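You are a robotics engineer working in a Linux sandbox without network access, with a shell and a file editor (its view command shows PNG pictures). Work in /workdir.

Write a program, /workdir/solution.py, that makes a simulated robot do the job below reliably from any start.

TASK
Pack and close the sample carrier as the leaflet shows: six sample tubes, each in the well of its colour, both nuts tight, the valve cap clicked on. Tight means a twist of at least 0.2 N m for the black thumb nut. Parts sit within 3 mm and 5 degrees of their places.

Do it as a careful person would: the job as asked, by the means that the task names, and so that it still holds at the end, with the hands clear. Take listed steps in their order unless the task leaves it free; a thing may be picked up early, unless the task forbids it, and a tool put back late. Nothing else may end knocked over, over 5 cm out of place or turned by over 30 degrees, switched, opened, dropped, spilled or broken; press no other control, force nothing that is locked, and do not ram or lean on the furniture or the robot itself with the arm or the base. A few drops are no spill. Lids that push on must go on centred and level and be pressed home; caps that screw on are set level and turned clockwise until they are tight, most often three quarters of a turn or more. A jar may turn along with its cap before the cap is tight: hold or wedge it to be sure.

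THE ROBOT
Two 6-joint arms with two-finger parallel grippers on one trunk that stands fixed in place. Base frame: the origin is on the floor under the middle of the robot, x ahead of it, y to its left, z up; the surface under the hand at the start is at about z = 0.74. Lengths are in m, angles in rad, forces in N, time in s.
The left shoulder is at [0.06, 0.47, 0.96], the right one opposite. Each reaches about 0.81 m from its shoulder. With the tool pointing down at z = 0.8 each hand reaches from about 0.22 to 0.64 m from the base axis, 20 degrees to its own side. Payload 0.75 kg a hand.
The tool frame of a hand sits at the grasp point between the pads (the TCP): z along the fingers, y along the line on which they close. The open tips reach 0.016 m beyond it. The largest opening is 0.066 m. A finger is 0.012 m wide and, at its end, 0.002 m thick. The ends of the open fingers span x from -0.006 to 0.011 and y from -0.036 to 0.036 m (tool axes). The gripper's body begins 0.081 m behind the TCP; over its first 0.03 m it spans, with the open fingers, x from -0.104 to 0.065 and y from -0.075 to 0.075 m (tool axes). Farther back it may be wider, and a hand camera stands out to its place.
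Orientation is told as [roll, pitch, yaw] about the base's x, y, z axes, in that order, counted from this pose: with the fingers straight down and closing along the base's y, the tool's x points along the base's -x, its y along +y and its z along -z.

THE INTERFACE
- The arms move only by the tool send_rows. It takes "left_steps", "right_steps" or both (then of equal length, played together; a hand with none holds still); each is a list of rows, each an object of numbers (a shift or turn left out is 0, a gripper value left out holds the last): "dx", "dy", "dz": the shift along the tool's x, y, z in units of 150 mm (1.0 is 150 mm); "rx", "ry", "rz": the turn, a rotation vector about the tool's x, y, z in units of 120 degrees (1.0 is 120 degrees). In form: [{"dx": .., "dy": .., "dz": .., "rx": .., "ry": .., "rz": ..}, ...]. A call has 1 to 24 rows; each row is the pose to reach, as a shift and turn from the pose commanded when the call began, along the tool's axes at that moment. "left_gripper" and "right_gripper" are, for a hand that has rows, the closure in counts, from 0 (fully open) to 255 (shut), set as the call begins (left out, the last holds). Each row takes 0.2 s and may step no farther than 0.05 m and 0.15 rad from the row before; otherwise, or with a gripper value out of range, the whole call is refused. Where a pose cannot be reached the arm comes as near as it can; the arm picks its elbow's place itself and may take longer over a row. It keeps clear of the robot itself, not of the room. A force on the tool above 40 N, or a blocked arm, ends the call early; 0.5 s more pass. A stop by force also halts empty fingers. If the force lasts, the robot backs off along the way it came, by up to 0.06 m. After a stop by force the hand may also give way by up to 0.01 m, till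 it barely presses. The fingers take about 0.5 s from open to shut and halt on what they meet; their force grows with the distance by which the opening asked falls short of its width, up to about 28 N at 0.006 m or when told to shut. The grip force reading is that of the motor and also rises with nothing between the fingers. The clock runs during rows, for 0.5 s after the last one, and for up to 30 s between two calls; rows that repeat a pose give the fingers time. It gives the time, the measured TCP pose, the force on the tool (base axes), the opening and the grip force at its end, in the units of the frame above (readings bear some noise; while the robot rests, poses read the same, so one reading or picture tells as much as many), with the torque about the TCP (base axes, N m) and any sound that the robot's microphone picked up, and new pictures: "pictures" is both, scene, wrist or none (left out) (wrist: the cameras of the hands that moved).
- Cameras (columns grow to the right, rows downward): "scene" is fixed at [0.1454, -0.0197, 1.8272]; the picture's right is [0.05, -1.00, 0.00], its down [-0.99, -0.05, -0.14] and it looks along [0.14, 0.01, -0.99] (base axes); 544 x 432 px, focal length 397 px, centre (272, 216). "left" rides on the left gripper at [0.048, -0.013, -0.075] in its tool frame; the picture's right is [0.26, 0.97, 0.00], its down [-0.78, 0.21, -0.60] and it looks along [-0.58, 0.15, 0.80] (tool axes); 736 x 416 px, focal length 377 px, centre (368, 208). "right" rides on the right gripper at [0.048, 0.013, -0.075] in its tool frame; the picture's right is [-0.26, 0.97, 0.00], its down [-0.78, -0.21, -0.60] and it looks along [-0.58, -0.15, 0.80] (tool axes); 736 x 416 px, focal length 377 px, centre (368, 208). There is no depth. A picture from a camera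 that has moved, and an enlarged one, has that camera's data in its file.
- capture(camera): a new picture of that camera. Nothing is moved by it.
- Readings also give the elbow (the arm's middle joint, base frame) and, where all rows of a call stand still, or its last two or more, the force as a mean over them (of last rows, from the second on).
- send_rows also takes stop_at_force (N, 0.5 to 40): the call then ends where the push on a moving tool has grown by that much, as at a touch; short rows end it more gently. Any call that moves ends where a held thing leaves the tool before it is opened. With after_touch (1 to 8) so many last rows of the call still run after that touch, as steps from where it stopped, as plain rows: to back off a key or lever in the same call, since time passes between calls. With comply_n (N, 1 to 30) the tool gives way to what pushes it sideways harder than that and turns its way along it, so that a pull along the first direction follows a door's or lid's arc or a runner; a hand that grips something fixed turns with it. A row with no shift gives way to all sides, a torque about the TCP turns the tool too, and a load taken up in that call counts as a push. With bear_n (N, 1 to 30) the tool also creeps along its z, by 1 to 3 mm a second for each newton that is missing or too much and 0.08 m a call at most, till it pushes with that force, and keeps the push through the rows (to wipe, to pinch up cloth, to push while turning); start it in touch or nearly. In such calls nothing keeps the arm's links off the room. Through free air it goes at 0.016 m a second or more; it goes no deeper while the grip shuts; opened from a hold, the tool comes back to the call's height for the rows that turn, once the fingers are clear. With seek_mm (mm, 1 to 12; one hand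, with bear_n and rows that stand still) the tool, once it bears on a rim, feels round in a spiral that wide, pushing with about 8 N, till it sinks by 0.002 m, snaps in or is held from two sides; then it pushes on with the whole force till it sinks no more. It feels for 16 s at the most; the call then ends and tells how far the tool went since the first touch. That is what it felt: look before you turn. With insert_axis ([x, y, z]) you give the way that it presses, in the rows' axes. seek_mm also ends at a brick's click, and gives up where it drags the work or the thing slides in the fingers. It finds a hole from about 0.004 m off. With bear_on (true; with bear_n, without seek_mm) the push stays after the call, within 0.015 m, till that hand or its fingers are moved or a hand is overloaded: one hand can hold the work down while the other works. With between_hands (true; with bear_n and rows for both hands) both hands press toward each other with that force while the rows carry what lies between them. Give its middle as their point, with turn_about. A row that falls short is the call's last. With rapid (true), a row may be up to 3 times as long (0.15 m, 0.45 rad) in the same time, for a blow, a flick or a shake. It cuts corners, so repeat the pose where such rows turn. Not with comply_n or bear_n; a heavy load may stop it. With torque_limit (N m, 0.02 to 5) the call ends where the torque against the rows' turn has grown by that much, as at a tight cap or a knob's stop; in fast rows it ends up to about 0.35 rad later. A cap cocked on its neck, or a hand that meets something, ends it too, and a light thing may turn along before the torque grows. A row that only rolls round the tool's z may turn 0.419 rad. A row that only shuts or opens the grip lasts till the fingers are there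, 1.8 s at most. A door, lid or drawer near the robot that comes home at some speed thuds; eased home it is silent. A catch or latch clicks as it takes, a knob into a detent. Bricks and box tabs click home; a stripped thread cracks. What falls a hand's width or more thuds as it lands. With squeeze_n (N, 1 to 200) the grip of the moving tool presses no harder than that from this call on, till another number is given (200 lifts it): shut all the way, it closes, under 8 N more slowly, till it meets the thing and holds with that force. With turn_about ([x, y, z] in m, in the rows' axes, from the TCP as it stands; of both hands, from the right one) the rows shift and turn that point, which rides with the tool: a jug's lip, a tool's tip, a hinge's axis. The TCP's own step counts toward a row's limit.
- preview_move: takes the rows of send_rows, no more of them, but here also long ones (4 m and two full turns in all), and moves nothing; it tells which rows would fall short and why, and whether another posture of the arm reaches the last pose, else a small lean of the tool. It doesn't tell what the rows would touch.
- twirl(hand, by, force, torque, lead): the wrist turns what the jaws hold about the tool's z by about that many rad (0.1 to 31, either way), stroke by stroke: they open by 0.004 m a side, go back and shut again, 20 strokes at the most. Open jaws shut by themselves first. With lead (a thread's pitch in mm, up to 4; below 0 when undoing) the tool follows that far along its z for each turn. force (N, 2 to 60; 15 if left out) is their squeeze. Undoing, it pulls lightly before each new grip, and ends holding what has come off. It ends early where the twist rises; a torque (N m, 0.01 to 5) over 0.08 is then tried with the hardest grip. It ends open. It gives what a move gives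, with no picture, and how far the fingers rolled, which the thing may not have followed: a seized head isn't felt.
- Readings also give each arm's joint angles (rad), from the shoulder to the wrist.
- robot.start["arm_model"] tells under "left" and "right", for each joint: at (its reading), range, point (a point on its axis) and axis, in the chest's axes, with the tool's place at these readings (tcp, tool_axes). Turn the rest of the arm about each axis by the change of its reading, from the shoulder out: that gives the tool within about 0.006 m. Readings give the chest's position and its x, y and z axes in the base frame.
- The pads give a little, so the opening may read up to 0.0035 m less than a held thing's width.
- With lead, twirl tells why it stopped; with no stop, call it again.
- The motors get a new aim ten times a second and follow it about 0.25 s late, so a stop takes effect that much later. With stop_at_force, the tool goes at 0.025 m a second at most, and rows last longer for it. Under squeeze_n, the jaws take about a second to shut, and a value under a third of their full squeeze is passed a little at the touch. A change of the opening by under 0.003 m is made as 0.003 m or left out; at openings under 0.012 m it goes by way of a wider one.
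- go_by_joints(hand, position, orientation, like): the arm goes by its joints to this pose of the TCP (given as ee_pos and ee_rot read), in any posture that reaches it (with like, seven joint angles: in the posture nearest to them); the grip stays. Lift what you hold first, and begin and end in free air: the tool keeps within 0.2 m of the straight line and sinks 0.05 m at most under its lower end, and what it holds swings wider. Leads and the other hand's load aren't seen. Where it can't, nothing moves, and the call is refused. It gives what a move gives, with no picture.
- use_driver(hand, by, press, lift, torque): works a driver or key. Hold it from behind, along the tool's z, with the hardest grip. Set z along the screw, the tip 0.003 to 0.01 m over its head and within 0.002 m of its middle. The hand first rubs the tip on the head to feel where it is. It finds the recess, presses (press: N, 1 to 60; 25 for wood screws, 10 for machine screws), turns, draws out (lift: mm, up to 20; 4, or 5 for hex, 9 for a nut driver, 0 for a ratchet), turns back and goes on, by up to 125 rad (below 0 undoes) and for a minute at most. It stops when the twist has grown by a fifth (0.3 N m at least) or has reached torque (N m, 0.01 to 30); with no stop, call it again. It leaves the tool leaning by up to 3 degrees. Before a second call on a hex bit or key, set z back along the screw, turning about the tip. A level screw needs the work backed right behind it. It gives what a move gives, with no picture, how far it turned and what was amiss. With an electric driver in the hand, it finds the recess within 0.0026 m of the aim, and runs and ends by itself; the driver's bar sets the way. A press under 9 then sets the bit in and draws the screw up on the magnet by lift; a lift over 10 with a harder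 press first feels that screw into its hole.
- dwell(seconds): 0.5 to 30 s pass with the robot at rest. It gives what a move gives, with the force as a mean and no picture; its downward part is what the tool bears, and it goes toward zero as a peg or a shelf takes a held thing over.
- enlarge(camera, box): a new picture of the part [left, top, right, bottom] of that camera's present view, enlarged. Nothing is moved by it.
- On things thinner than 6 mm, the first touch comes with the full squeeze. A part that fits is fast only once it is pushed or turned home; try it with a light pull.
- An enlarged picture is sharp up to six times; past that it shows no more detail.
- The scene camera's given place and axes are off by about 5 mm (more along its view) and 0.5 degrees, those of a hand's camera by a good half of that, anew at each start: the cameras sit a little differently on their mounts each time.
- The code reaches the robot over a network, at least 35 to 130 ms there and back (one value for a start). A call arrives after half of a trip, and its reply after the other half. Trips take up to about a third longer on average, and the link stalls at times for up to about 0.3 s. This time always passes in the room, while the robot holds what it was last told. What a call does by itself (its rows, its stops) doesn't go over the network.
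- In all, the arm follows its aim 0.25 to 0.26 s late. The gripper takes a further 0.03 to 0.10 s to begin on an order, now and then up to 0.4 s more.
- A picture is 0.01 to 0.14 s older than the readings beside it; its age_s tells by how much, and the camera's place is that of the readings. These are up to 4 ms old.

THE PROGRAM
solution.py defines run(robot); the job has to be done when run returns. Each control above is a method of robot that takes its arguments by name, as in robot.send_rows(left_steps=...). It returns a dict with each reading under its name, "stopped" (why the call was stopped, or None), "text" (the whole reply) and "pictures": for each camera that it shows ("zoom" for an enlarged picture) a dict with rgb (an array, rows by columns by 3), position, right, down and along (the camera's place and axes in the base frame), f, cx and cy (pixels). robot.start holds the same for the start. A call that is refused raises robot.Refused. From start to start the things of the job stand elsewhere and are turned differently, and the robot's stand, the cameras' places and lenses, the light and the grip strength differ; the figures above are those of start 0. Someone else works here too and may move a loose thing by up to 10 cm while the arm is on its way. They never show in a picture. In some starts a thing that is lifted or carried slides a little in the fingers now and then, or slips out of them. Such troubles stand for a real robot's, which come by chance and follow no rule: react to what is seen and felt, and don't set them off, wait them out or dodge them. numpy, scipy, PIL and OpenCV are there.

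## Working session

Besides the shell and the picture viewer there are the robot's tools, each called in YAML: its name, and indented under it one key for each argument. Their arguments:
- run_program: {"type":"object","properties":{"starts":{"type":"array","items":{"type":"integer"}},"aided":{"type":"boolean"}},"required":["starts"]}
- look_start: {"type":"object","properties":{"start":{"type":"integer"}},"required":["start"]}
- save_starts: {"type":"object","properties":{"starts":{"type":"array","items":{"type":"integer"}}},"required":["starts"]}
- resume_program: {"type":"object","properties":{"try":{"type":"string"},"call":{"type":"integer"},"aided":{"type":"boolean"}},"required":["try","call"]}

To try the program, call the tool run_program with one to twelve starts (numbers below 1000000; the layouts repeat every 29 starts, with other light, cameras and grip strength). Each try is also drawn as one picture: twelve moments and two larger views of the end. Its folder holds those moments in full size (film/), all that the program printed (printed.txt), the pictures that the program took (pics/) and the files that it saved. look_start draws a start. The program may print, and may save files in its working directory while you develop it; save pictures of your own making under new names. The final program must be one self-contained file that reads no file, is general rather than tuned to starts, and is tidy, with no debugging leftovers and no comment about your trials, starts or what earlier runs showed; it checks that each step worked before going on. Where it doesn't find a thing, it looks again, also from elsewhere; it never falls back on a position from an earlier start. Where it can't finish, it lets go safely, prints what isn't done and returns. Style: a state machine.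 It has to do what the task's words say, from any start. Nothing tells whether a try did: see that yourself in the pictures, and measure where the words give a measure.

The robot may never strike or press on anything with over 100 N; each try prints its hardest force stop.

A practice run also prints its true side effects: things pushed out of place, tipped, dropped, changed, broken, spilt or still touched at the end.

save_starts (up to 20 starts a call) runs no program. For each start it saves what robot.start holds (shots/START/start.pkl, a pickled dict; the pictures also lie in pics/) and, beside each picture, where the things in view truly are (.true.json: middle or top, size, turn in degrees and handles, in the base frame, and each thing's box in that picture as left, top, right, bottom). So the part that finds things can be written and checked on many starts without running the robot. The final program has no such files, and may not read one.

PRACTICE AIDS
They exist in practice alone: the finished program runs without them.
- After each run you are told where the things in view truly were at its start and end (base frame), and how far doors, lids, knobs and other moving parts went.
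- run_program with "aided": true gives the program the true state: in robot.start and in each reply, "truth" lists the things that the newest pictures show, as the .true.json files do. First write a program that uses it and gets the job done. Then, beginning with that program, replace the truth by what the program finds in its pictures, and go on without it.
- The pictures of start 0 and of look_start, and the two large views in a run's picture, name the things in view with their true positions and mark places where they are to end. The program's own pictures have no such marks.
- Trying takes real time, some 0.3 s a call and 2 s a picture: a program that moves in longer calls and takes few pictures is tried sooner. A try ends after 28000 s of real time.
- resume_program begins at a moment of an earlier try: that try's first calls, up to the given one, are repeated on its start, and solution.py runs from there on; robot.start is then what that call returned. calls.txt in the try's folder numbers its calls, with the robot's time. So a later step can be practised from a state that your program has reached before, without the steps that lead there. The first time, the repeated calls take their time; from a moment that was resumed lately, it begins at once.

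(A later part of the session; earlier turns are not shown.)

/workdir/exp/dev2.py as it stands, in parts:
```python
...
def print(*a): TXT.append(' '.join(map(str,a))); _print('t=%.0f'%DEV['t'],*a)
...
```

View /workdir/v/a.png

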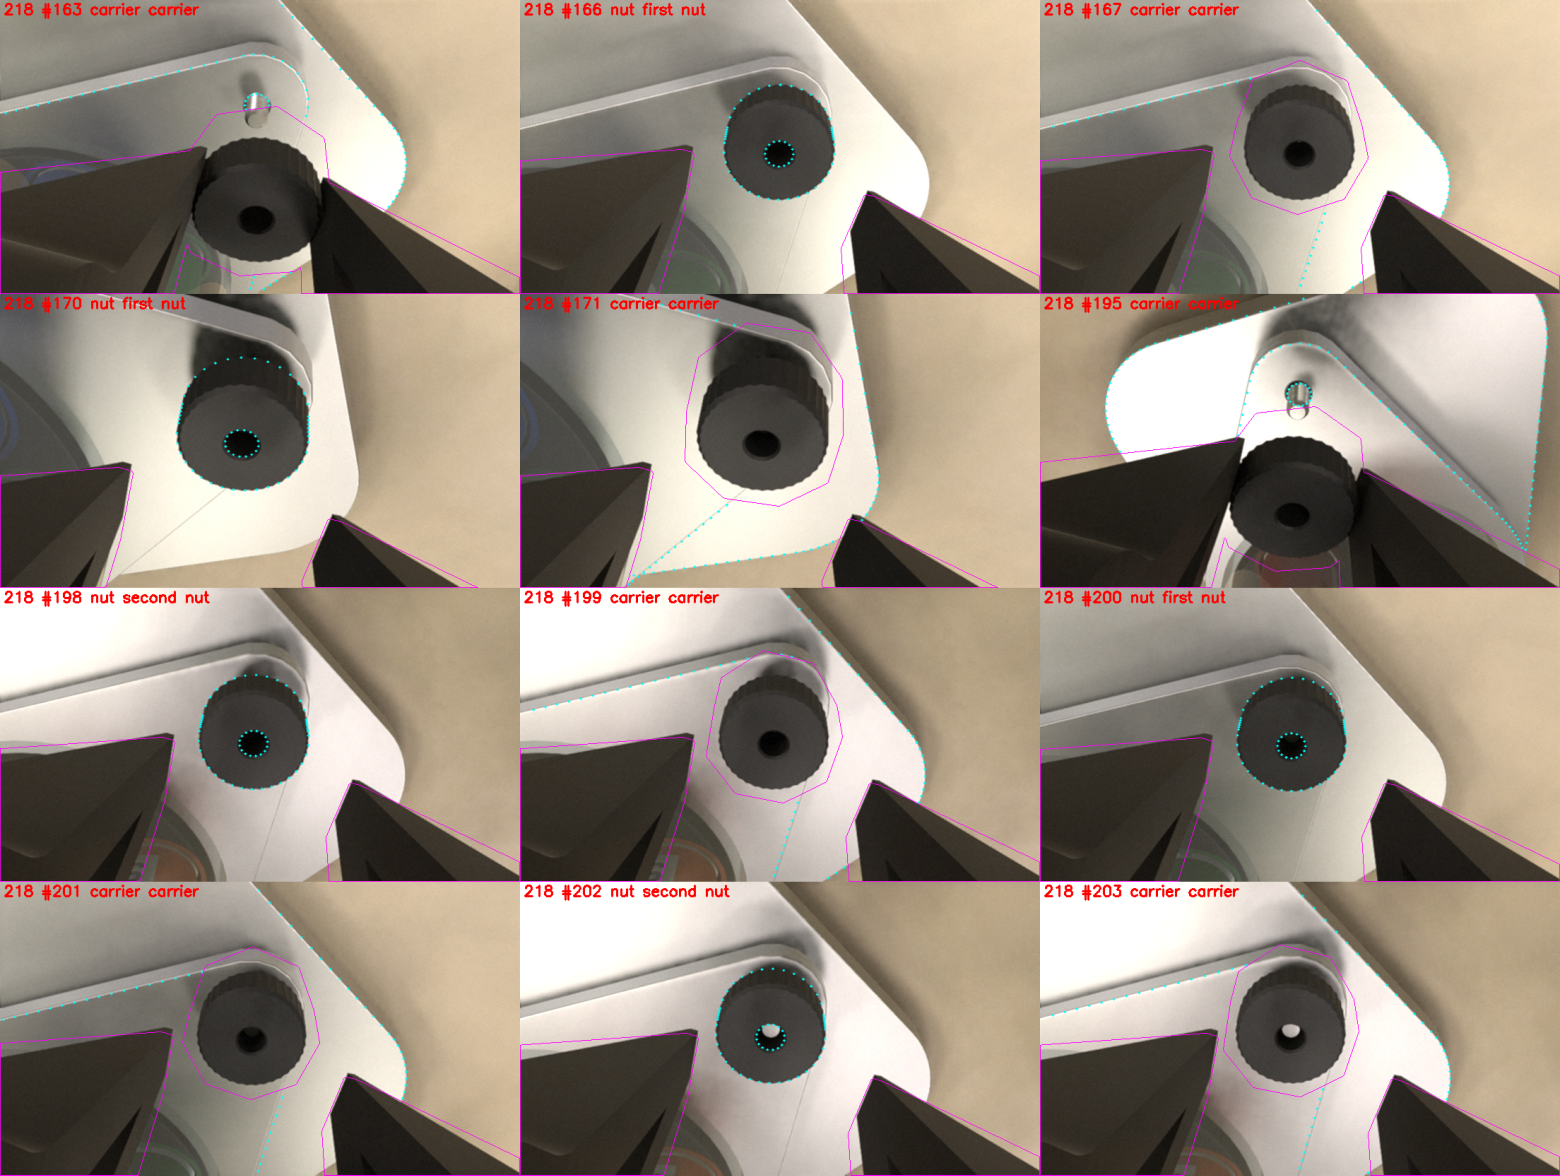

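```bash
cd /workdir; cat tr.sh; ls runs | tail -14; f=$(ls -d runs/*032_start218*); grep -n -A400 'TIGHTEN' $f/trace.txt | cut -c1-150 | head -150
```

```text
# sh tr.sh run_start [regex] : compact trace
cat runs/$1/trace.txt | cut -c1-${W:-130} | awk '{printf "%s%s", (/^[A-Zt]/?"\n":" ;"), $0}' | sed 's/  */ /g; s/ cpu=[0-9]*//; s/;\( #[0-9]*\) [a-z]* ;/;\1/g; s/stop stopped in row [0-9]* (.*t hand): the torque grew by the amount/TQ/g' | grep -E "${2:-.}"
031_start194
031_start200
032_start203
032_start208
032_start209
032_start212
032_start215
032_start217
032_start218
032_start220
032_start222
032_start223
032_start229
032_start231
306:TIGHTEN second nut t=1058 call=569 cpu=51
307-  #198 nut
308-  nut [-0.1  0.  -0.1] 0.92
309-  #199 carrier
310-  carrier [-0.1 -0.1  0.1  0.1 -0.   0.2] 0.89 58
311-  proud 5.58 5.70
312-  stop stopped in row 11 (left hand): the torque grew by the amount 2302.94 24.10
313-  strokes ('left', array([ 5., 60.]))
314-  #200 nut
315-  nut [-0.3 -0.3  0.5] 0.91
316-  #201 carrier
317-  carrier [-1.  -2.1 -1.2  0.2  0.2  0.5] 0.81 52
318-  proud 0.12 1.03
319-  stop stopped in row 9 (left hand): the torque grew by the amount  390.74 24.10
320-  bout [(np.float64(40.19385256220329), True), (np.float64(6.819699135997618), True)]
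321-  #202 nut
322-  nut [0.4 0.6 0.1] 0.83
323-  #203 carrier
324-  carrier [ 0.  -0.1  1.   0.2  0.1  1.1] 0.92 51
325-  proud -0.52 0.00
326-  stop stopped in row 10 (left hand): the torque grew by the amount 21.87 24.10
327-  #204 nut
328-  nut [-0.7 -0.7  0.4] 0.84
329-  #205 carrier
330-  carrier [-1.1 -1.3 -1.2  0.3  0.2  0.6] 0.73 51
331-  proud -1.34 0.03
332-  stop stopped in row 10 (left hand): the torque grew by the amount 79.70 24.10
333-  #206 nut
334-  nut [-0.9 -0.2 -0.1] 0.80
335-  #207 carrier
336-  carrier [-0.3  0.8  0.9  0.1  0.1  1.2] 0.92 52
337-  proud -0.55 0.00
338-  stop stopped in row 10 (left hand): the torque grew by the amount 19.03 24.10
339-  #208 nut
340-  nut [-1.1  0.2  0.4] 0.84
341-  #209 carrier
342-  carrier [-1.3 -0.5 -1.6  0.3  0.2  0.8] 0.79 52
343-  proud -1.21 0.00
344-  stop stopped in row 13 (left hand): the torque grew by the amount 29.70 23.70
345-  bout [(np.float64(0.33214594814293985), True), (np.float64(0.5183050859619485), True)]
346-  #210 nut
347-  nut [-0.7 -0.  -0.3] 0.80
348-  #211 carrier
349-  carrier [-0.5  1.4  0.8  0.1  0.1  1.2] 0.91 52
350-  proud -0.55 0.00
351-  stop stopped in row 10 (left hand): the torque grew by the amount 22.72 24.10
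352-  #212 nut
353-  nut [-0.6  0.1  0.1] 0.86
354-  #213 carrier
355-  carrier [-1.3  0.5 -1.9  0.3  0.2  0.6] 0.79 53
356-  proud -1.19 0.00
357-  stop stopped in row 20 (left hand): the held thing left the tool; 59.09 0.00
358-  #214 nut
359-  nut [-1.4 -0.7 -0.3] 0.80
360-  #215 carrier
361-  carrier [-2.8  2.3 -0.  -0.  -0.   0.2] 0.36 53
362-  proud 0.73 0.00
363-  stop stopped in row 8 (left hand): the torque grew by the amount  16.52 24.10
364-  #216 nut
365-  nut [-6.2 -0.2  0.4] 0.85
366-  #217 carrier
367-  carrier [-2.4  3.8 -1.6  0.3  0.2  2.3] 0.78 54
368-  proud -1.02 0.00
369-  stop stopped in row 14 (left hand): the torque grew by the amount 36.57 24.10
370-  bout [(np.float64(0.2883460892069971), True), (np.float64(0.6381914097206618), True)]
371-  #218 nut
372-  nut [-0.4  0.1 -0.2] 0.80
373-  #219 carrier
374-  carrier [-1.1  2.3  0.1 -0.1  0.   2.4] 0.60 55
375-  proud 3.34 0.00
376-  slipped 60.00
377-  #220 nut
378-  nut [ 0.  -0.1  0.3] 0.84
379-  #221 carrier
380-  carrier [-2.5  4.4 -1.6  0.3  0.2  1.9] 0.79 53
381-  proud -1.22 0.00
382-  slipped 60.00
383-  #222 nut
384-  nut [-1.   0.1 -0.4] 0.78
385-  #223 carrier
386-  carrier [-1.3  4.4  0.2 -0.1  0.   3.1] 0.60 53
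387-  proud 3.26 0.00
388-  stop stopped in row 8 (left hand): the torque grew by the amount  16.70 24.10
389-  #224 nut
390-  nut [-3.5  0.4  0.3] 0.85
391-  #225 carrier
392-  carrier [-1.4 -7.   0.3  0.1 -0.   2.6] 0.28 58
393-  proud -18.64 0.00
394-  slipped 60.00
395-  bout [(np.float64(0.29150040888157713), True), (np.float64(1.0471975511965974), False)]
396-  #226 nut
397-  nut [-0.5  0.  -0.4] 0.81
398-  #227 carrier
399-  carrier [-3.6  5.   0.5  0.   0.1  1. ] 0.32 55
400-  proud 1.71 0.00
401-  stop stopped in row 9 (left hand): the torque grew by the amount  17.76 24.10
402-  #228 nut
403-  nut [-3.6  0.1  0.3] 0.83
404-  #229 carrier
405-  carrier [-1.6 -5.6  0.3  0.1 -0.   3.4] 0.27 59
406-  proud -20.19 0.00
407-  stop stopped in row 10 (left hand): the torque grew by the amount 80.91 24.10
408-  #230 nut
409-  nut [-0.9 -0.2 -0.4] 0.81
410-  #231 carrier
411-  carrier [-4.4  4.7  1.   0.1  0.1  0.6] 0.30 55
412-  proud 2.16 0.00
413-  stop stopped in row 8 (left hand): the torque grew by the amount  16.48 24.10
414-  #232 nut
415-  nut [-0.5  0.1  0.3] 0.85
416-  #233 carrier
417-  carrier [-3.4  2.9 -0.1 -0.   0.  -0.5] 0.11 57
418:Setback in TIGHTEN: the carrier is not where it was seen
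419-RECOVER second nut t=1836 call=850 cpu=55
420-SURVEY second nut t=1845 call=855 cpu=55
421-  survey {} valvecap:337,-84 base:561,341 holder:588,-107 purple:570,-174 gasketrest:409,423
422-CHOOSE second nut t=1884 call=891 cpu=57
423:TIGHTEN second nut t=1884 call=891 cpu=57
424-  #254 nut
425-  nut [ 0.  -0.1 -0.4] 0.81
426-  #255 carrier
427-  carrier [ 0.1 -0.4  0.6  0.1  0.1  0.2] 0.91 52
428-  proud -0.60 0.00
429-  stop stopped in row 9 (left hand): the torque grew by the amount  17.10 24.10
430-  #256 nut
431-  nut [-0.2 -0.5  0.3] 0.84
432-  #257 carrier
433-  carrier [-1.2 -1.3 -1.6  0.3  0.2 -0.2] 0.81 52
434-  proud -1.13 0.00
435-  slipped 60.00
436-  bout [(np.float64(0.298433955948501), True), (np.float64(1.0471975511965974), False)]
437-  #258 nut
438-  nut [-0.6 -0.5 -0.4] 0.80
439-  #259 carrier
440-  carrier [-0.6  1.8  0.7  0.1  0.1  1.2] 0.92 52
441-  proud -0.50 0.00
442-  stop stopped in row 8 (left hand): the torque grew by the amount  16.08 24.10
443-  #260 nut
444-  nut [-4.1  0.1  0.4] 0.83
445-  #261 carrier
446-  carrier [-1.6  0.6 -1.6  0.3  0.2  1. ] 0.80 54
447-  proud -0.95 0.00
448-  stop stopped in row 19 (left hand): the held thing left the tool; 57.07 0.00
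449-  #262 nut
450-  nut [ 0.  -0.8 -0.5] 0.78
451-  #263 carrier
452-  carrier [-1.4  3.1  0.7  0.   0.1  2.1] 0.91 54
453-  proud -0.63 0.00
454-  stop stopped in row 8 (left hand): the torque grew by the amount  15.22 24.10
455-  #264 nut
```

```bash
cd /workdir; ls runs/032_start218 runs/032_start218/film | head -40; cat runs/032_start218/printed.txt | tail -8; cat src/b_arm.py
```

```text
runs/032_start218:
calls.txt
film
film.png
log.pkl
pics
printed.txt
solution.py
trace.txt

runs/032_start218/film:
00_0s.png
01_57s.png
02_143s.png
03_230s.png
04_361s.png
05_558s.png
06_852s.png
07_1052s.png
08_1302s.png
09_1600s.png
10_2196s.png
11_2551s.png
t=1836 Setback in TIGHTEN: the carrier is not where it was seen
t=2215 Setback in TIGHTEN: the carrier is not where it was seen
t=2542 Setback in TIGHTEN: the carrier is not where it was seen
t=2542 Giving up: too many setbacks
t=2551 Not done: the valve cap is not packed, the nuts are not tight

# ---------------------------------------------------------------- the arms

ELBOW = np.array([0.05955, 0.0, 0.3])
UPPER_ARM, ELBOW_OFFSET = np.linalg.norm(ELBOW), np.arctan2(ELBOW[0], ELBOW[2])
FOREARM, HAND = 0.3, 0.1997
JOINT_LOW = np.array([-2.2, -1.7, 0.62, -1.5, 0.22, -2.9])
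JOINT_HIGH = np.array([2.2, 1.15, 2.7, 1.5, 2.1, 2.9])
SHAKE_LOOSE = np.array([0.004, 0, 0, 0.008, 0.006, 0.012])
FULL_GAP = 0.066
DOWN = turn(Y * np.pi)
ERROR_SIZES = np.r_[[1.2 * DEG] * 3, [3 * DEG] * 3, [4 * MM] * 3, [0.4 * DEG] * 3, [4 * MM] * 3, [0.3 * DEG] * 3]


def links(q):
    upper = turn(Z * q[0]) @ turn(Y * q[1])
    fore = upper @ shift(*ELBOW) @ turn(Y * q[2])
    wrist = fore @ shift(z=FOREARM) @ turn(Z * q[3])
    return upper, fore, wrist, wrist @ turn(Y * q[4]) @ turn(Z * q[5]) @ shift(z=HAND)


def forward(q):
    return links(q)[3]


def inverse(pose):
    wrist = pose[:3, 3] - HAND * pose[:3, 2]
    bend = np.arccos(np.clip((wrist @ wrist - UPPER_ARM ** 2 - FOREARM ** 2) / (2 * UPPER_ARM * FOREARM), -1, 1))
    slope = np.arctan2(flat(wrist), wrist[2]) - np.arctan2(FOREARM * np.sin(bend), UPPER_ARM + FOREARM * np.cos(bend))
    swing = np.arctan2(wrist[1], wrist[0])
    rest = (turn(Y * -(slope + bend)) @ turn(Z * -swing) @ pose)[:3, :3]
    return np.array([swing, slope - ELBOW_OFFSET, bend + ELBOW_OFFSET, np.arctan2(rest[1, 2], rest[0, 2]),
                     np.arccos(np.clip(rest[2, 2], -1, 1)), np.arctan2(rest[2, 1], -rest[2, 0])])


def joint_axes(q):
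    upper, fore, wrist, tool = links(q)
    axes = np.array([Z, upper[:3, 1], upper[:3, 1], fore[:3, 2], wrist[:3, 1], tool[:3, 2]])
    return axes, np.array([0 * Z, 0 * Z, fore[:3, 3]] + [wrist[:3, 3]] * 3), tool


def sag_and_friction(q, load):
    """How far each soft joint hangs past its aim, and how far it trails it while it moves."""
    axes, pivots, tool = joint_axes(q)
    masses = [(0.8, 0.7 * pivots[2], 2), (0.55, pivots[2] + 0.14 * axes[3], 3), (0.15, pivots[3], 3),
              (0.75, carry(tool, [-0.015, 0, -0.11]), 6), (load, tool[:3, 3], 6)]
    torque = np.zeros(6)
    for mass, centre, borne_by in masses:
        arm = centre - pivots[:borne_by]
        torque[:borne_by] += 9.81 * mass * (arm[:, 0] * axes[:borne_by, 1] - arm[:, 1] * axes[:borne_by, 0])
    friction = np.array([6.0, 1.6, 4.5, 2.5, 3.0, 6.0]) + np.array([0, 1.55, 1.55, 0, 0, 0]) * abs(torque)
    return torque * [0, 2.9, 3.0, 8, 8, 0] / 1000, friction / 1000


class Arm:
    """One arm. Poses are true ones: the errors of its readings are learnt from pictures."""

    def __init__(self, link, side):
        self.link, self.side = link, side
        self.sign = 1 if side == 'left' else -1
        self.shoulder = np.array([0.06, 0.47 * self.sign, 0.96])
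        self.errors = np.zeros(18)
        self.ordered = None
        self.way = np.zeros(6)
        self.trim = np.zeros(6)
        self.load = 0.0
        self.astray = False
        self.goal = self.pose
        self.told_lens = inv(self.pose) @ camera_pose(link.reply['pictures'][side])

    @property
    def q(self):
        """Joint readings, sharpened with the finer reading of the tool's place."""
        reply = self.link.reply
        q = np.array(reply[self.side + '_joint angles'])[[0, 1, 3, 4, 5, 6]] * np.where([1, 0, 0, 1, 0, 1], -self.sign, 1)
        axes, pivots, tool = joint_axes(q)
        lever = np.cross(axes, tool[:3, 3] - pivots)
        miss = reply[self.side + '_ee_pos'] - self.shoulder - tool[:3, 3]
        return q + np.linalg.solve(lever @ lever.T + 0.04 * np.eye(6), lever @ miss)

    @property
    def pose(self):
        return self.tool_at(self.q)

    @property
    def gap(self):
        return self.link.reply[self.side + '_finger_gap']

    def mount(self, errors):
        return shift(*self.shoulder) @ twist(errors[6:12])

    def tool_at(self, q, errors=None):
        errors = self.errors if errors is None else errors
        return self.mount(errors) @ forward(q + errors[:6])

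    def lens(self, errors=None):
        """The hand camera in the tool's frame."""
        return self.told_lens @ twist((self.errors if errors is None else errors)[12:])

    def camera(self, q, errors=None):
        return self.tool_at(q, errors) @ self.lens(errors)

    def joints(self, pose):
        return inverse(inv(self.mount(self.errors)) @ pose) - self.errors[:6]

    def margin(self, pose):
        """How far the pose is inside the joints' useful range (rad); below zero it is out of reach."""
        q = self.joints(pose)
        return float(np.minimum(q - JOINT_LOW, JOINT_HIGH - q).min())

    def link_blocks(self):
        """Points round the upper arm and round the forearm."""
        joints = joint_axes(self.q + self.errors[:6])[1][1:4] + self.shoulder
        ball = 0.042 * np.r_[spokes(np.arange(6) * 60 * DEG), [Z, -Z]]
        return [np.r_[first + ball, second + ball] for first, second in zip(joints, joints[1:])]

    def heading_to(self, place):
        return bearing(place - self.shoulder)

    def as_read(self, q):
        return shift(*self.shoulder) @ forward(q)

    def jump(self, pose):
        """Goes through free air to a pose, which also tells anew what the motors are aiming at."""
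        q = self.joints(pose)
        aim = self.as_read(q - sag_and_friction(q, self.load)[0])
        self.link.call('go_by_joints', hand=self.side, position=aim[:3, 3].tolist(),
                       orientation=Rotation.from_matrix((aim @ inv(DOWN))[:3, :3]).as_euler('xyz').tolist())
        self.ordered, self.goal, self.way, self.trim, self.astray = aim, pose, np.zeros(6), np.zeros(6), False

    def back_off(self, rise):
        """Rises from wherever the arm was stopped, away from the other one if need be, and takes up its aim anew."""
        for way in (Z * rise, *[0.03 * Z + 0.04 * self.sign * Y] * 4):
            step = way @ self.pose[:3, :3] / 0.15
            self.link.call('send_rows', **{self.side + '_steps': [dict(zip(('dx', 'dy', 'dz'), (step * share).tolist()))
                                                                  for share in (0.25, 0.5, 0.75, 1, 1)]})
            self.astray = True
            with suppress(Setback):
                return self.jump(self.pose)
        raise Setback(f'the {self.side} arm does not come free')

    def send(self, aims, gap=None, **options):
        """Plays poses (as the readings would give them) as rows, with the fingers going to that gap."""
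        if gap is not None:
            options[self.side + '_gripper'] = int(round(255 * np.clip(1 - gap / FULL_GAP, 0, 1)))
        rows, last = [], self.ordered
        for aim in aims:
            step = untwist(inv(last) @ aim)
            count = int(max(np.linalg.norm(step[:3]) / 0.048, np.linalg.norm(step[3:]) / 0.145)) + 1
            rows += [blend(last, aim, (i + 1) / count) for i in range(count)]
            last = aim
        while rows:
            steps = [untwist(inv(self.ordered) @ row) / np.repeat([0.15, 120 * DEG], 3) for row in rows[:24]]
            count = next((i for i, step in enumerate(steps) if np.linalg.norm(step[3:]) > 1), len(steps))
            options[self.side + '_steps'] = [dict(zip(('dx', 'dy', 'dz', 'rx', 'ry', 'rz'), step.tolist()))
                                             for step in steps[:count]]
            reply = self.link.call('send_rows', **options)
            self.ordered, rows = rows[count - 1], rows[count:]
            if reply['stopped']:
                self.astray = True
                raise Stopped(reply['stopped'])

    def aims_for(self, path):
        """Leads each joint along a list of joint angles by its sag and its friction."""
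        aims, last = [], self.joints(self.goal)
        for q in path:
            self.way = np.clip(self.way + (q - last) / 0.0015, -1, 1)
            sag, friction = sag_and_friction(q, self.load)
            aims.append(self.as_read(q - sag + self.way * friction + self.trim))
            last = q
        self.goal = self.tool_at(last)
        return aims

    def straight(self, last, poses, pace):
        """Joint angles along straight lines through the poses, pace metres apart, the last ones twice."""
        path = []
        for pose in poses:
            step = untwist(inv(last) @ pose)
            count = int(max(np.linalg.norm(step[:3]) / pace, np.linalg.norm(step[3:]) / 0.12)) + 1
            path += [self.joints(blend(last, pose, (i + 1) / count)) for i in range(count)]
            last = pose
        return path + path[-1:]

    def line(self, *poses, pace=0.02):
        self.send(self.aims_for(self.straight(self.goal, poses, pace)))

    def swing(self, pose, pace=0.035):
        """A long move, eased at both ends: straight if the arm can do that, else by the joints."""
        first, last = self.joints(self.goal), self.joints(pose)
        count = int(1.2 * max(np.linalg.norm(pose[:3, 3] - self.goal[:3, 3]) / pace, abs(last - first).max() / 0.13)) + 2
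        shares = np.linspace(0, 1, count + 1)[1:]
        shares -= 0.08 * np.sin(2 * np.pi * shares)
        by_joints = (last - first) @ [1, 0, 0, 0, 0, -1]
        spin = by_joints + wrapped(yaw_of(pose @ inv(self.goal)) - by_joints)
        unspun = spun(pose, -spin)
        poses = [spun(blend(self.goal, unspun, share), share * spin) for share in shares]
        path = np.array([self.joints(step) for step in poses])
        if min(map(self.margin, poses)) < -0.08 or abs(np.diff([first, *path], axis=0)).max() > 0.3:
            path = first + shares[:, None] * (last - first)
        self.trim = np.zeros(6)
        self.send(self.aims_for([*path, last]))
        if np.linalg.norm(self.miss(0 * Z)) > 0.035:
            self.astray = True
            raise Stopped(f'the {self.side} arm did not get where it was sent')

    def miss(self, point):
        """How far a point that rides with the tool is from where it was sent."""
        return carry(self.pose, point) - carry(self.goal, point)

    def settle(self, pose, points, tolerance, rise=0.008):
        """Comes down to the pose until the points that ride with the tool are that near their places.

        The joints stick, so each try starts afresh from a little way off in all of them.
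        """
        for attempt in range(6):
            away = self.joints(shift(z=rise) @ pose) + SHAKE_LOOSE
            self.send(self.aims_for([away] * 2 + self.straight(self.tool_at(away), [pose], 0.004)))
            miss = max(flat(self.miss(point)) for point in points)
            if miss < tolerance * (1 + attempt / 4):
                break
            self.trim += (0.9 if attempt == 0 else 0.5) * np.clip(self.joints(pose) - self.q, -0.015, 0.015)
        say('settle', attempt, miss * 1000)  # dev

    def grip(self, gap, rows=4, **options):
        self.send([self.ordered] * rows, gap, **options)
        return self.gap


class Link:
    """The calls to the robot, and its latest readings."""

    def __init__(self, robot):
        self.robot, self.reply, self.clicks = robot, robot.start, 0

    def call(self, name, **arguments):
        try:
            reply = getattr(self.robot, name)(**arguments)
        except self.robot.Refused as refusal:
            raise Setback(f'{name} was refused: {refusal}')
        if 'left_ee_pos' in reply:
            self.reply = reply
            self.clicks += any(sound in reply['text'] for sound in ('snap', 'click'))
        spy(name, reply)  # dev
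        return reply
```

```bash
cd /workdir; cat src/f_plan.py; cat exp/dev2.py
```

```text
# ---------------------------------------------------------------- choosing grips

PAD = 0.012
OPEN_BY, RELEASE_BY = 0.014, 0.006
LEAFLET_SLOPE = 0.4
EASY_REACH = dict(left=0.545, right=0.66)
HEADINGS = np.arange(36) * 10 * DEG
LEANS = np.array([-20, -10, 0, 10, 20, 30, 40, 50, 56]) * DEG


def tool_on(part, place, heading, lean, aside=0.0):
    """The tool's pose when it holds the part upright at that place."""
    height = part.tips + (TIP - PAD) * np.cos(lean) + 0.0065 * abs(np.sin(lean))
    return upright(place, heading) @ shift(y=aside, z=height) @ pointing(0, lean) @ shift(z=-PAD)


class Site:
    """The surroundings of a place where a hand is to work on a part."""

    def __init__(self, bench, part, pose, gap):
        self.points = hand_points(gap)
        self.place = pose[:3, 3]
        posts = bench.posts(part)
        posts[posts[:, 4] < self.place[2] + MM, 4] -= 0.005
        apart = np.hypot(*(posts[:, :2] - self.place[:2]).T)
        self.posts = posts[apart < max(0.26, apart.min() + MM)]
        below = [] if lies(pose) else [row for row in part.posts_at(pose) if row[4] < self.place[2] + part.tips]
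        self.own = np.array(below or PLATFORM)
        self.leaflet = max(bench.leaflet, part.posts_at(pose)[:, 0].max() + part.posts[0][2] + 0.015)

    def room(self, arm, tool):
        """The least distance from the hand to anything else; below zero they meet."""
        points = carry(tool, self.points)
        low = points[points[:, 2] < TABLE + 0.17]
        room = (self.leaflet + LEAFLET_SLOPE * (points[:, 2] - TABLE) - points[:, 0]).min() + 0.005
        if len(low):
            room = min(room, clearance(low, self.posts), 0.005 + clearance(low, self.own), low[:, 2].min() - TABLE + 0.005)
        if tool[0, 3] < 0.36:
            room = min(room, 0.002 + clearance(carry(arm.as_read(arm.joints(tool)), self.points), PLATFORM))
        return room

    def cost(self, arm, tool, rise):
        margin = min(arm.margin(tool), arm.margin(shift(z=rise) @ tool))
        room = self.room(arm, tool) if margin > 0 else 0
        if room < 0.5 * MM:
            return np.inf
        q = arm.joints(tool)
        return 8 * max(0.25 - margin, 0) + 3 * MM / min(room, 0.012) + 0.15 * q[5] ** 2 + 0.3 * q[3] ** 2


@dataclass
class Plan:
    """Tool poses to take a part and to put it down at the goal, which is on the table unless the plan packs it."""
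    arm: Arm
    part: Part
    take: np.ndarray
    put: np.ndarray
    cost: float
    goal: np.ndarray
    packs: bool = False


def rise_for(place):
    """How far a part goes straight up from there, or comes straight down."""
    return max(TABLE + 0.11 - place[2], 0.03)


def cheapest(plans):
    return min((plan for plan in plans if plan and plan.cost < np.inf), key=lambda plan: plan.cost, default=None)


def plan_move(bench, arm, part, goal):
    """The best way for that arm to bring the part to the goal pose, or None."""
    start, end = Site(bench, part, part.pose, part.width + OPEN_BY), Site(bench, part, goal, part.width + RELEASE_BY)
    plans = []
    for lean in LEANS:
        for aside in (GASKET_WALL, -GASKET_WALL) if part.name == 'gasket' else (0,):
            puts = [tool_on(part, end.place, heading, lean, aside) for heading in HEADINGS]
            put_costs = np.array([end.cost(arm, tool, rise_for(end.place)) for tool in puts])
            if part.name == 'bell':
                turned = yaw_of(part.pose) - yaw_of(goal)
                pairs = [(heading + turned + half, i) for i, heading in enumerate(HEADINGS) for half in (0, np.pi)]
            else:
                pairs = [(heading, put_costs.argmin()) for heading in HEADINGS]
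            for heading, i in pairs:
                if put_costs[i] < np.inf:
                    slope = -aside * spokes(heading + 90 * DEG) @ part.pose[:3, 2]
                    take = tool_on(part, start.place + Z * slope, heading, lean, aside)
                    cost = start.cost(arm, take, rise_for(start.place)) + put_costs[i] + 2 * (lean - 10 * DEG) ** 2
                    plans.append(Plan(arm, part, take, puts[i], cost, goal))
    return cheapest(plans)


def plan_righting(bench, arm, part, spot):
    """The best way to stand a lying part up at the spot; if there is none, to lay it there better turned."""
    start = Site(bench, part, part.pose, part.width + OPEN_BY)
    grip = min(part.tips + 0.002, part.height - 0.008)
    plans = []
    for slant in np.array([30, 40, 50, 60, 70, 90]) * DEG:
        for side in (1, -1):
            hold = shift(z=grip) @ turn(Z * np.pi * (side < 0)) @ pointing(0, side * slant) @ shift(z=-PAD)
            take = part.pose @ hold
            take_cost = start.cost(arm, take, 0.1)
            if take_cost == np.inf:
                continue
            if slant < 80 * DEG:
                goals, extra = [upright(spot, heading) for heading in HEADINGS], 0
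            else:
                outward = upright(spot + Z * part.radius, arm.heading_to(spot) + np.pi) @ turn(Y * np.pi / 2)
                goals, extra = [outward @ shift(z=-part.height / 2)], 20
            end = Site(bench, part, goals[0], part.width + RELEASE_BY)
            plans += [Plan(arm, part, take, goal @ hold, take_cost + end.cost(arm, goal @ hold, 0.1) + extra, goal)
                      for goal in goals]
    return cheapest(plans)


def cost_in_its_turn(bench, arms, part):
    """How hard it will be to take the part once all that comes before it is packed."""
    later = Bench()
    later.set_base(bench.base.pose)
    later.leaflet = bench.leaflet
    for other in list(bench.values())[:list(bench).index(part.name)]:
        later[other.name].pose = other.home(later.base.pose)
    site = Site(later, part, part.pose, part.width + OPEN_BY)
    return min(site.cost(arm, tool_on(part, part.place, heading, lean), rise_for(part.place)) + 2 * (lean - 10 * DEG) ** 2
               for arm in arms for lean in LEANS for heading in HEADINGS)


def free_spots(bench, part, *shunned):
    """Places on the table between the arms and off the shunned posts, the roomiest first."""
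    aheads = max(0.25, bench.front + 0.025 + part.radius) + np.arange(21) * 0.01
    grid = np.array([(x, y, TABLE) for x in aheads for y in np.arange(-0.14, 0.17, 0.01)])
    posts = np.concatenate([bench.posts(part), *shunned])
    room = (np.hypot(grid[:, :1] - posts[:, 0], grid[:, 1:2] - posts[:, 1]) - posts[:, 2]).min(1) - part.radius
    far = np.hypot(grid[:, 0] - 0.06, abs(grid[:, 1]) + 0.47)
    worth = np.minimum(room, 0.04) - 0.15 * np.maximum(far - 0.56, 0) - 0.3 * np.maximum(aheads[4] - grid[:, 0], 0)
    spots = []
    for i in np.argsort(-worth):
        if room[i] > 0.008 and len(spots) < 6 and all(flat(grid[i] - spot) > 0.035 for spot in spots):
            spots.append(grid[i])
    return spots


def plan_setting_aside(bench, arms, part, *shunned):
    spots = free_spots(bench, part, *shunned)[:3]
    return cheapest(plan_move(bench, arm, part, upright(spot)) for arm in arms for spot in spots)


def pressing(bench, arm, part, spots, gap, leans=LEANS):
    """The handiest tool pose to push down with the fingertips on one of the spots (poses), or None."""
    points, posts = hand_points(gap), bench.posts(bench.base, part, *bench.packed)
    tools = [spot @ pointing(0, lean) @ shift(z=-TIP) for lean in sorted(leans, key=abs) for spot in spots]
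    return next((tool for tool in tools if min(arm.margin(tool), arm.margin(shift(z=0.03) @ tool)) > 0.04
                 and clearance(carry(tool, points), np.r_[posts, PLATFORM]) > 0.003), None)


def plan_gasket_press(bench, arm, high_side):
    """A tool pose and a gap to push a hanging gasket off the block's edge.

    It rolls away under one fingertip, so two straddle its high side; where they cannot, one rolls it toward the arm.
    """
    gasket, top = bench['gasket'], bench.base.place + Z * (PLATE_TOP + 0.01)
    for aside in np.array([0, 12, -12, 24, -24]) * DEG:
        spot = upright(top, high_side + aside) @ shift(0.0495)
        for spots, leans in (([spot @ turn(Z * np.pi)], LEANS[1:6]), ([spot], LEANS[:4])):
            tool = pressing(bench, arm, gasket, spots, FULL_GAP, leans)
            if tool is not None:
                return tool, FULL_GAP
    far_side = high_side + np.clip(wrapped(arm.heading_to(top) - high_side), -15 * DEG, 15 * DEG)
    spot = upright(top, far_side) @ shift(0.058)
    spots = [spot @ turn(Z * heading * DEG) for heading in (90, -90, 120, -120, 60, -60, 30, -30, 0)]
    return pressing(bench, arm, gasket, spots, 0), 0


@dataclass
class Strokes:
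    """How a hand turns a nut: from the heading clockwise by the arc."""
    arm: Arm
    lean: float
    heading: float
    arc: float
    cost: float


def plan_strokes(bench, arm, nut, goal):
    """The best strokes that the arm can make round the nut's place, or None."""
    site, step = Site(bench, nut, goal, nut.width + 0.008), 5 * DEG
    inward = bearing(bench.base.place - site.place)
    plans = []
    for lean in np.arange(-10, 45, 5) * DEG:
        run = []
        for heading in inward + np.arange(-18, 54) * step:
            tool = tool_on(nut, site.place, heading, lean)
            fits = min(arm.margin(tool), arm.margin(shift(z=0.04) @ tool)) > 0.02 and site.room(arm, tool) > 1.5 * MM
            run = run[-12:] + [heading] if fits else []
            if len(run) > 6:
                arc = heading - run[0]
                cost = 1 / arc + 2 * lean ** 2 + 0.5 * (1 - np.cos(heading - arc / 2 - inward))
                plans.append(Strokes(arm, lean, heading, arc, cost))
    return cheapest(plans)


@dataclass
class Tow:
    """Tool poses along which a hand drags the carrier by a nut, the posts it sweeps and the parts that stand there."""
    arm: Arm
    path: list
    cost: float
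    swept: np.ndarray
    in_the_way: list


def dragged(base, station, way):
    """The carrier's poses as the nut at that station is drawn along; its other end trails like a cart's axle."""
    while True:
        place = carry(base, station) + 5 * MM * way
        base = upright(place, bearing(place - carry(base, -1.1 * station)) - bearing(station)) @ shift(*-station)
        yield base


def plan_tow(bench, arm, arms, nut):
    """The handiest drag that brings the other stud within a hand's reach, or None."""
    base, loose = bench.base.pose, [part for part in bench.unpacked if part.pose is not None]
    posts = bench.posts(bench.base, *bench.packed, *loose)
    outline = np.r_[plate_shape(Z).points - Z * PLATE_TOP, STUDS]
    least_room = min(0.012, clearance(carry(base, outline), posts) - MM)
    site = Site(bench, nut, nut.pose, nut.width + 0.008)
    grips = [tool_on(nut, nut.place - 3 * MM * Z, heading, lean) for heading in HEADINGS for lean in LEANS]
    grips = [(cost, tool) for cost, tool in ((site.cost(arm, tool, 0.04), tool) for tool in grips) if cost < np.inf]
    plans = []
    for way in spokes(HEADINGS):
        track = []
        for pose in dragged(base, nut.station, way):
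            track.append(pose)
            edge = carry(pose, outline)
            within = bench.front < edge[:, 0].min() and edge[:, 0].max() < bench.leaflet + 0.01
            if len(track) > 56 or not within or clearance(edge, posts) < least_room:
                break
            if any(flat(carry(pose, -nut.station) - other.shoulder) < EASY_REACH[other.side] for other in arms):
                swept = np.concatenate([bench.base.posts_at(moved) for moved in track[::-3]])
                in_the_way = [part for part in loose if clearance(part.place[None], swept) < part.radius + 0.008]
                burden = len(track) / 10 + 2 * max(-way @ unit(base[:3, :3] @ nut.station), 0) + 2 * len(in_the_way)
                for cost, tool in grips:
                    path = [tool] + [moved @ inv(base) @ tool for moved in track]
                    if min(arm.margin(path[-1]), arm.margin(path[len(path) // 2])) > 0.05:
                        across = 1 - abs(way @ path[len(path) // 2][:3, 1])
                        plans.append(Tow(arm, path, burden + across + 0.3 * cost, swept, in_the_way))
                break
    return cheapest(plans)



import pickle,time,os
np.set_printoptions(precision=1,suppress=True,linewidth=200)
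LOG=[]; UNITS=np.repeat([1000,1/DEG],3); DEV=dict(t=0,calls=0,truth={},job=None,n=0); TXT=[]
def fmt(a): return '%.2f'%a if isinstance(a,(float,np.floating)) else str(a)
def say(*a): TXT.append('  '+' '.join(map(fmt,a)))
def keep(tag,view=None,**k):
    if view is not None:
        k.setdefault('hidden',view.hidden>0); k['hidden']=np.packbits(k['hidden'])
        k.update(jpg=cv2.imencode('.jpg',np.clip(view.rgb,0,255).astype(np.uint8)[...,::-1],[1,95,cv2.IMWRITE_JPEG_SAMPLING_FACTOR,cv2.IMWRITE_JPEG_SAMPLING_FACTOR_444])[1],bgr=1,f=view.f,c=view.centre+.5,pose=view.pose.copy())
    TXT.append('  #%d %s'%(len(LOG),tag)) if tag not in('survey','sight') else 0
    LOG.append(dict(tag=tag,t=DEV['t'],**k))
def err(a): return np.r_[(a.pose[:3,3]-a.goal[:3,3])*1000,untwist(a.pose@inv(a.goal))[3:]/DEG]
def spy(name,r):
    DEV['calls']+=1; DEV['t']=r.get('time_s',DEV['t'])
    for l in r['text'].split('\n'):
        if 'heard' in l: say(l)
def audit(job): return ' '.join('%s:%d,%d%s'%(n.replace(' tube','').replace(' ',''),*(p.place[:2]*1000),'L'*int(lies(p.pose))) if p.pose is not None else n+':None' for n,p in job.bench.items() if not p.packed)
def snapshot(job,state):
    d=lambda o,*skip:{k:v for k,v in o.__dict__.items() if k not in skip}
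    plan=job.plan and dict(d(job.plan,'arm','part'),arm=job.plan.arm.side,part=job.plan.part.name)
    return pickle.dumps(dict(state=state.name,arms={s:d(a,'link') for s,a in job.arms.items()},parts={n:d(p,'shape','posts','width','tips','seat','entry','play','mass') for n,p in job.bench.items()},leaflet=job.bench.leaflet,front=job.bench.front,
      hands={s:(h.part and h.part.name,h.held) for s,h in job.hands.items()},plan=plan,part=job.part and job.part.name,flags=(job.calibrated,job.tight),gains=job.eyes.gains))
def entered(job,state):
    DEV['job']=job; TXT.append('%s %s t=%.0f call=%d cpu=%.0f'%(state.name,job.part.name if job.part else '',DEV['t'],DEV['calls'],time.process_time()))
    LOG.append(dict(tag='state',calls=DEV['calls'],t=DEV['t'],snap=snapshot(job,state)))
RESUME=None
_print=print
def print(*a): TXT.append(' '.join(map(str,a))); _print('t=%.0f'%DEV['t'],*a)
def run(robot):
    try:
        if RESUME and robot.start['time_s']>1:
            old=pickle.load(open(f'/workdir/runs/{RESUME}/log.pkl','rb')); e=min((e for e in old if e['tag']=='state'),key=lambda e:(abs(e['t']-robot.start['time_s']),-e['calls'])); st=pickle.loads(e['snap'])
            if not robot.start.get('left_ee_pos'): robot.start=robot.dwell(seconds=.5)
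            robot.start=dict(robot.start,pictures=old[0]['pics']); LOG.append(old[0]); job=Job(robot); DEV.update(calls=e['calls'],t=e['t'])
            for s,a in job.arms.items(): a.__dict__.update(st['arms'][s])
            for n,p in job.bench.items(): p.__dict__.update(st['parts'][n])
            for s,h in job.hands.items(): h.part,h.held=st['hands'][s][0] and job.bench[st['hands'][s][0]],st['hands'][s][1]
            job.bench.leaflet=st['leaflet']; job.bench.front=st['front']; job.part=st['part'] and job.bench[st['part']]; job.calibrated,job.tight=st['flags']
            if st['plan']: job.plan=Plan(**dict(st['plan'],arm=job.arms[st['plan']['arm']],part=job.bench[st['plan']['part']]))
            job.run(State[st['state']])
        else:
            LOG.append(dict(tag='pics',pics={k:v for k,v in robot.start['pictures'].items() if k!='scene'})); Job(robot).run()
    finally:
        open('trace.txt','w').write('\n'.join(TXT)+'\n'); pickle.dump(LOG,open('log.pkl','wb'))
```

```bash
cd /workdir; grep -n -B1 -A3 'torque_limit' runs/032_start218/calls.txt | sed -n '1,4p' | cut -c1-900; echo; sed -n '640,700p' runs/032_start218/calls.txt | cut -c1-220; for d in runs/03[12]*; do echo $d $(grep -E '^ *bout' $d/trace.txt | sed 's/np.float64//g' | python3 -c "
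import sys,re
for l in sys.stdin:
    v=re.findall(r'\(\(([-\d.e]+)\), (\w+)\)',l); print('[',' '.join('%d%s'%(float(a)*57.3,'' if b=='True' else '!') for a,b in v),']',end='')
"); done
```

```text
640 1313.8 s send_rows
641 1316.6 s send_rows
642 1321.7 s send_rows
643 1324.5 s send_rows
644 1328.8 s send_rows
645 1331.8 s send_rows
646 1339.1 s send_rows
647 1342.0 s send_rows
648 1349.6 s send_rows
649 1352.9 s send_rows
650 1360.5 s send_rows
651 1363.6 s send_rows
652 1367.7 s send_rows
653 1369.2 s send_rows
654 1370.8 s send_rows
655 1371.7 s go_by_joints
656 1373.4 s send_rows
657 1375.0 s send_rows
658 1380.0 s send_rows
659 1382.8 s send_rows
660 1384.7 s send_rows
661 1384.8 s enlarge
662 1386.9 s send_rows
663 1391.0 s send_rows
664 1394.0 s send_rows
665 1398.5 s send_rows
666 1401.5 s send_rows
667 1406.8 s send_rows
668 1409.8 s send_rows
669 1414.7 s send_rows
670 1417.8 s send_rows
671 1422.2 s send_rows
672 1425.5 s send_rows
673 1430.7 s send_rows
674 1433.8 s send_rows
675 1436.8 s send_rows
676 1438.0 s send_rows
677 1439.7 s send_rows
678 1440.5 s go_by_joints
679 1441.4 s send_rows
680 1443.0 s send_rows
681 1447.9 s send_rows
682 1452.3 s send_rows
683 1454.2 s send_rows
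684 1454.3 s enlarge
685 1456.4 s send_rows
686 1460.1 s send_rows
687 1462.3 s send_rows
688 1464.0 s send_rows
689 1464.9 s go_by_joints
690 1465.7 s send_rows
691 1467.3 s send_rows
692 1472.2 s send_rows
693 1475.1 s send_rows
694 1476.9 s send_rows
695 1477.0 s enlarge
696 1479.1 s send_rows
697 1484.4 s send_rows
698 1487.6 s send_rows
699 1491.3 s send_rows
700 1492.7 s send_rows
runs/031_start174 [ 2278 350 ][ 11 3 ]
runs/031_start175 [ 2282 325 ][ 0 17 ]
runs/031_start179
runs/031_start180
runs/031_start181 [ 2299 299 ][ 1 33 ][ 5 12 ]
runs/031_start183
runs/031_start186 [ 2307 358 ][ 0 31 ][ 1 9 ]
runs/031_start188
runs/031_start189
runs/031_start193 [ 2310 299 ][ 0 18 ]
runs/031_start194
runs/031_start200
runs/032_start203 [ 2291 378 ][ 0 14 ]
runs/032_start208 [ 2341 406 ][ 1 5 ]
runs/032_start209
runs/032_start212 [ 2279 462 ][ 5 11 ]
runs/032_start215 [ 2348 333 ][ 0 31 ][ 0 2 ]
runs/032_start217 [ 2279 341 ][ 5 7 ]
runs/032_start218 [ 2303 390 ][ 19 29 ][ 16 36 ][ 16 60! ][ 17 60! ][ 15 56! ][ 14 26 ][ 12 54! ][ 9 57! ][ 7 59! ]
runs/032_start220 [ 2306 399 ][ 2 60! ][ 1 6 ]
runs/032_start222 [ 2274 343 ][ 3 38 ][ 2 18 ]
runs/032_start223 [ 2296 450 ][ 13 11 ]
runs/032_start229 [ 2276 423 ][ 6 52 ][ 5 13 ]
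runs/032_start231 [ 2312 299 ][ 1 40 ][ 2 22 ][ 1 4 ]grep: runs/031_start188/trace.txt: No such file or directory
```

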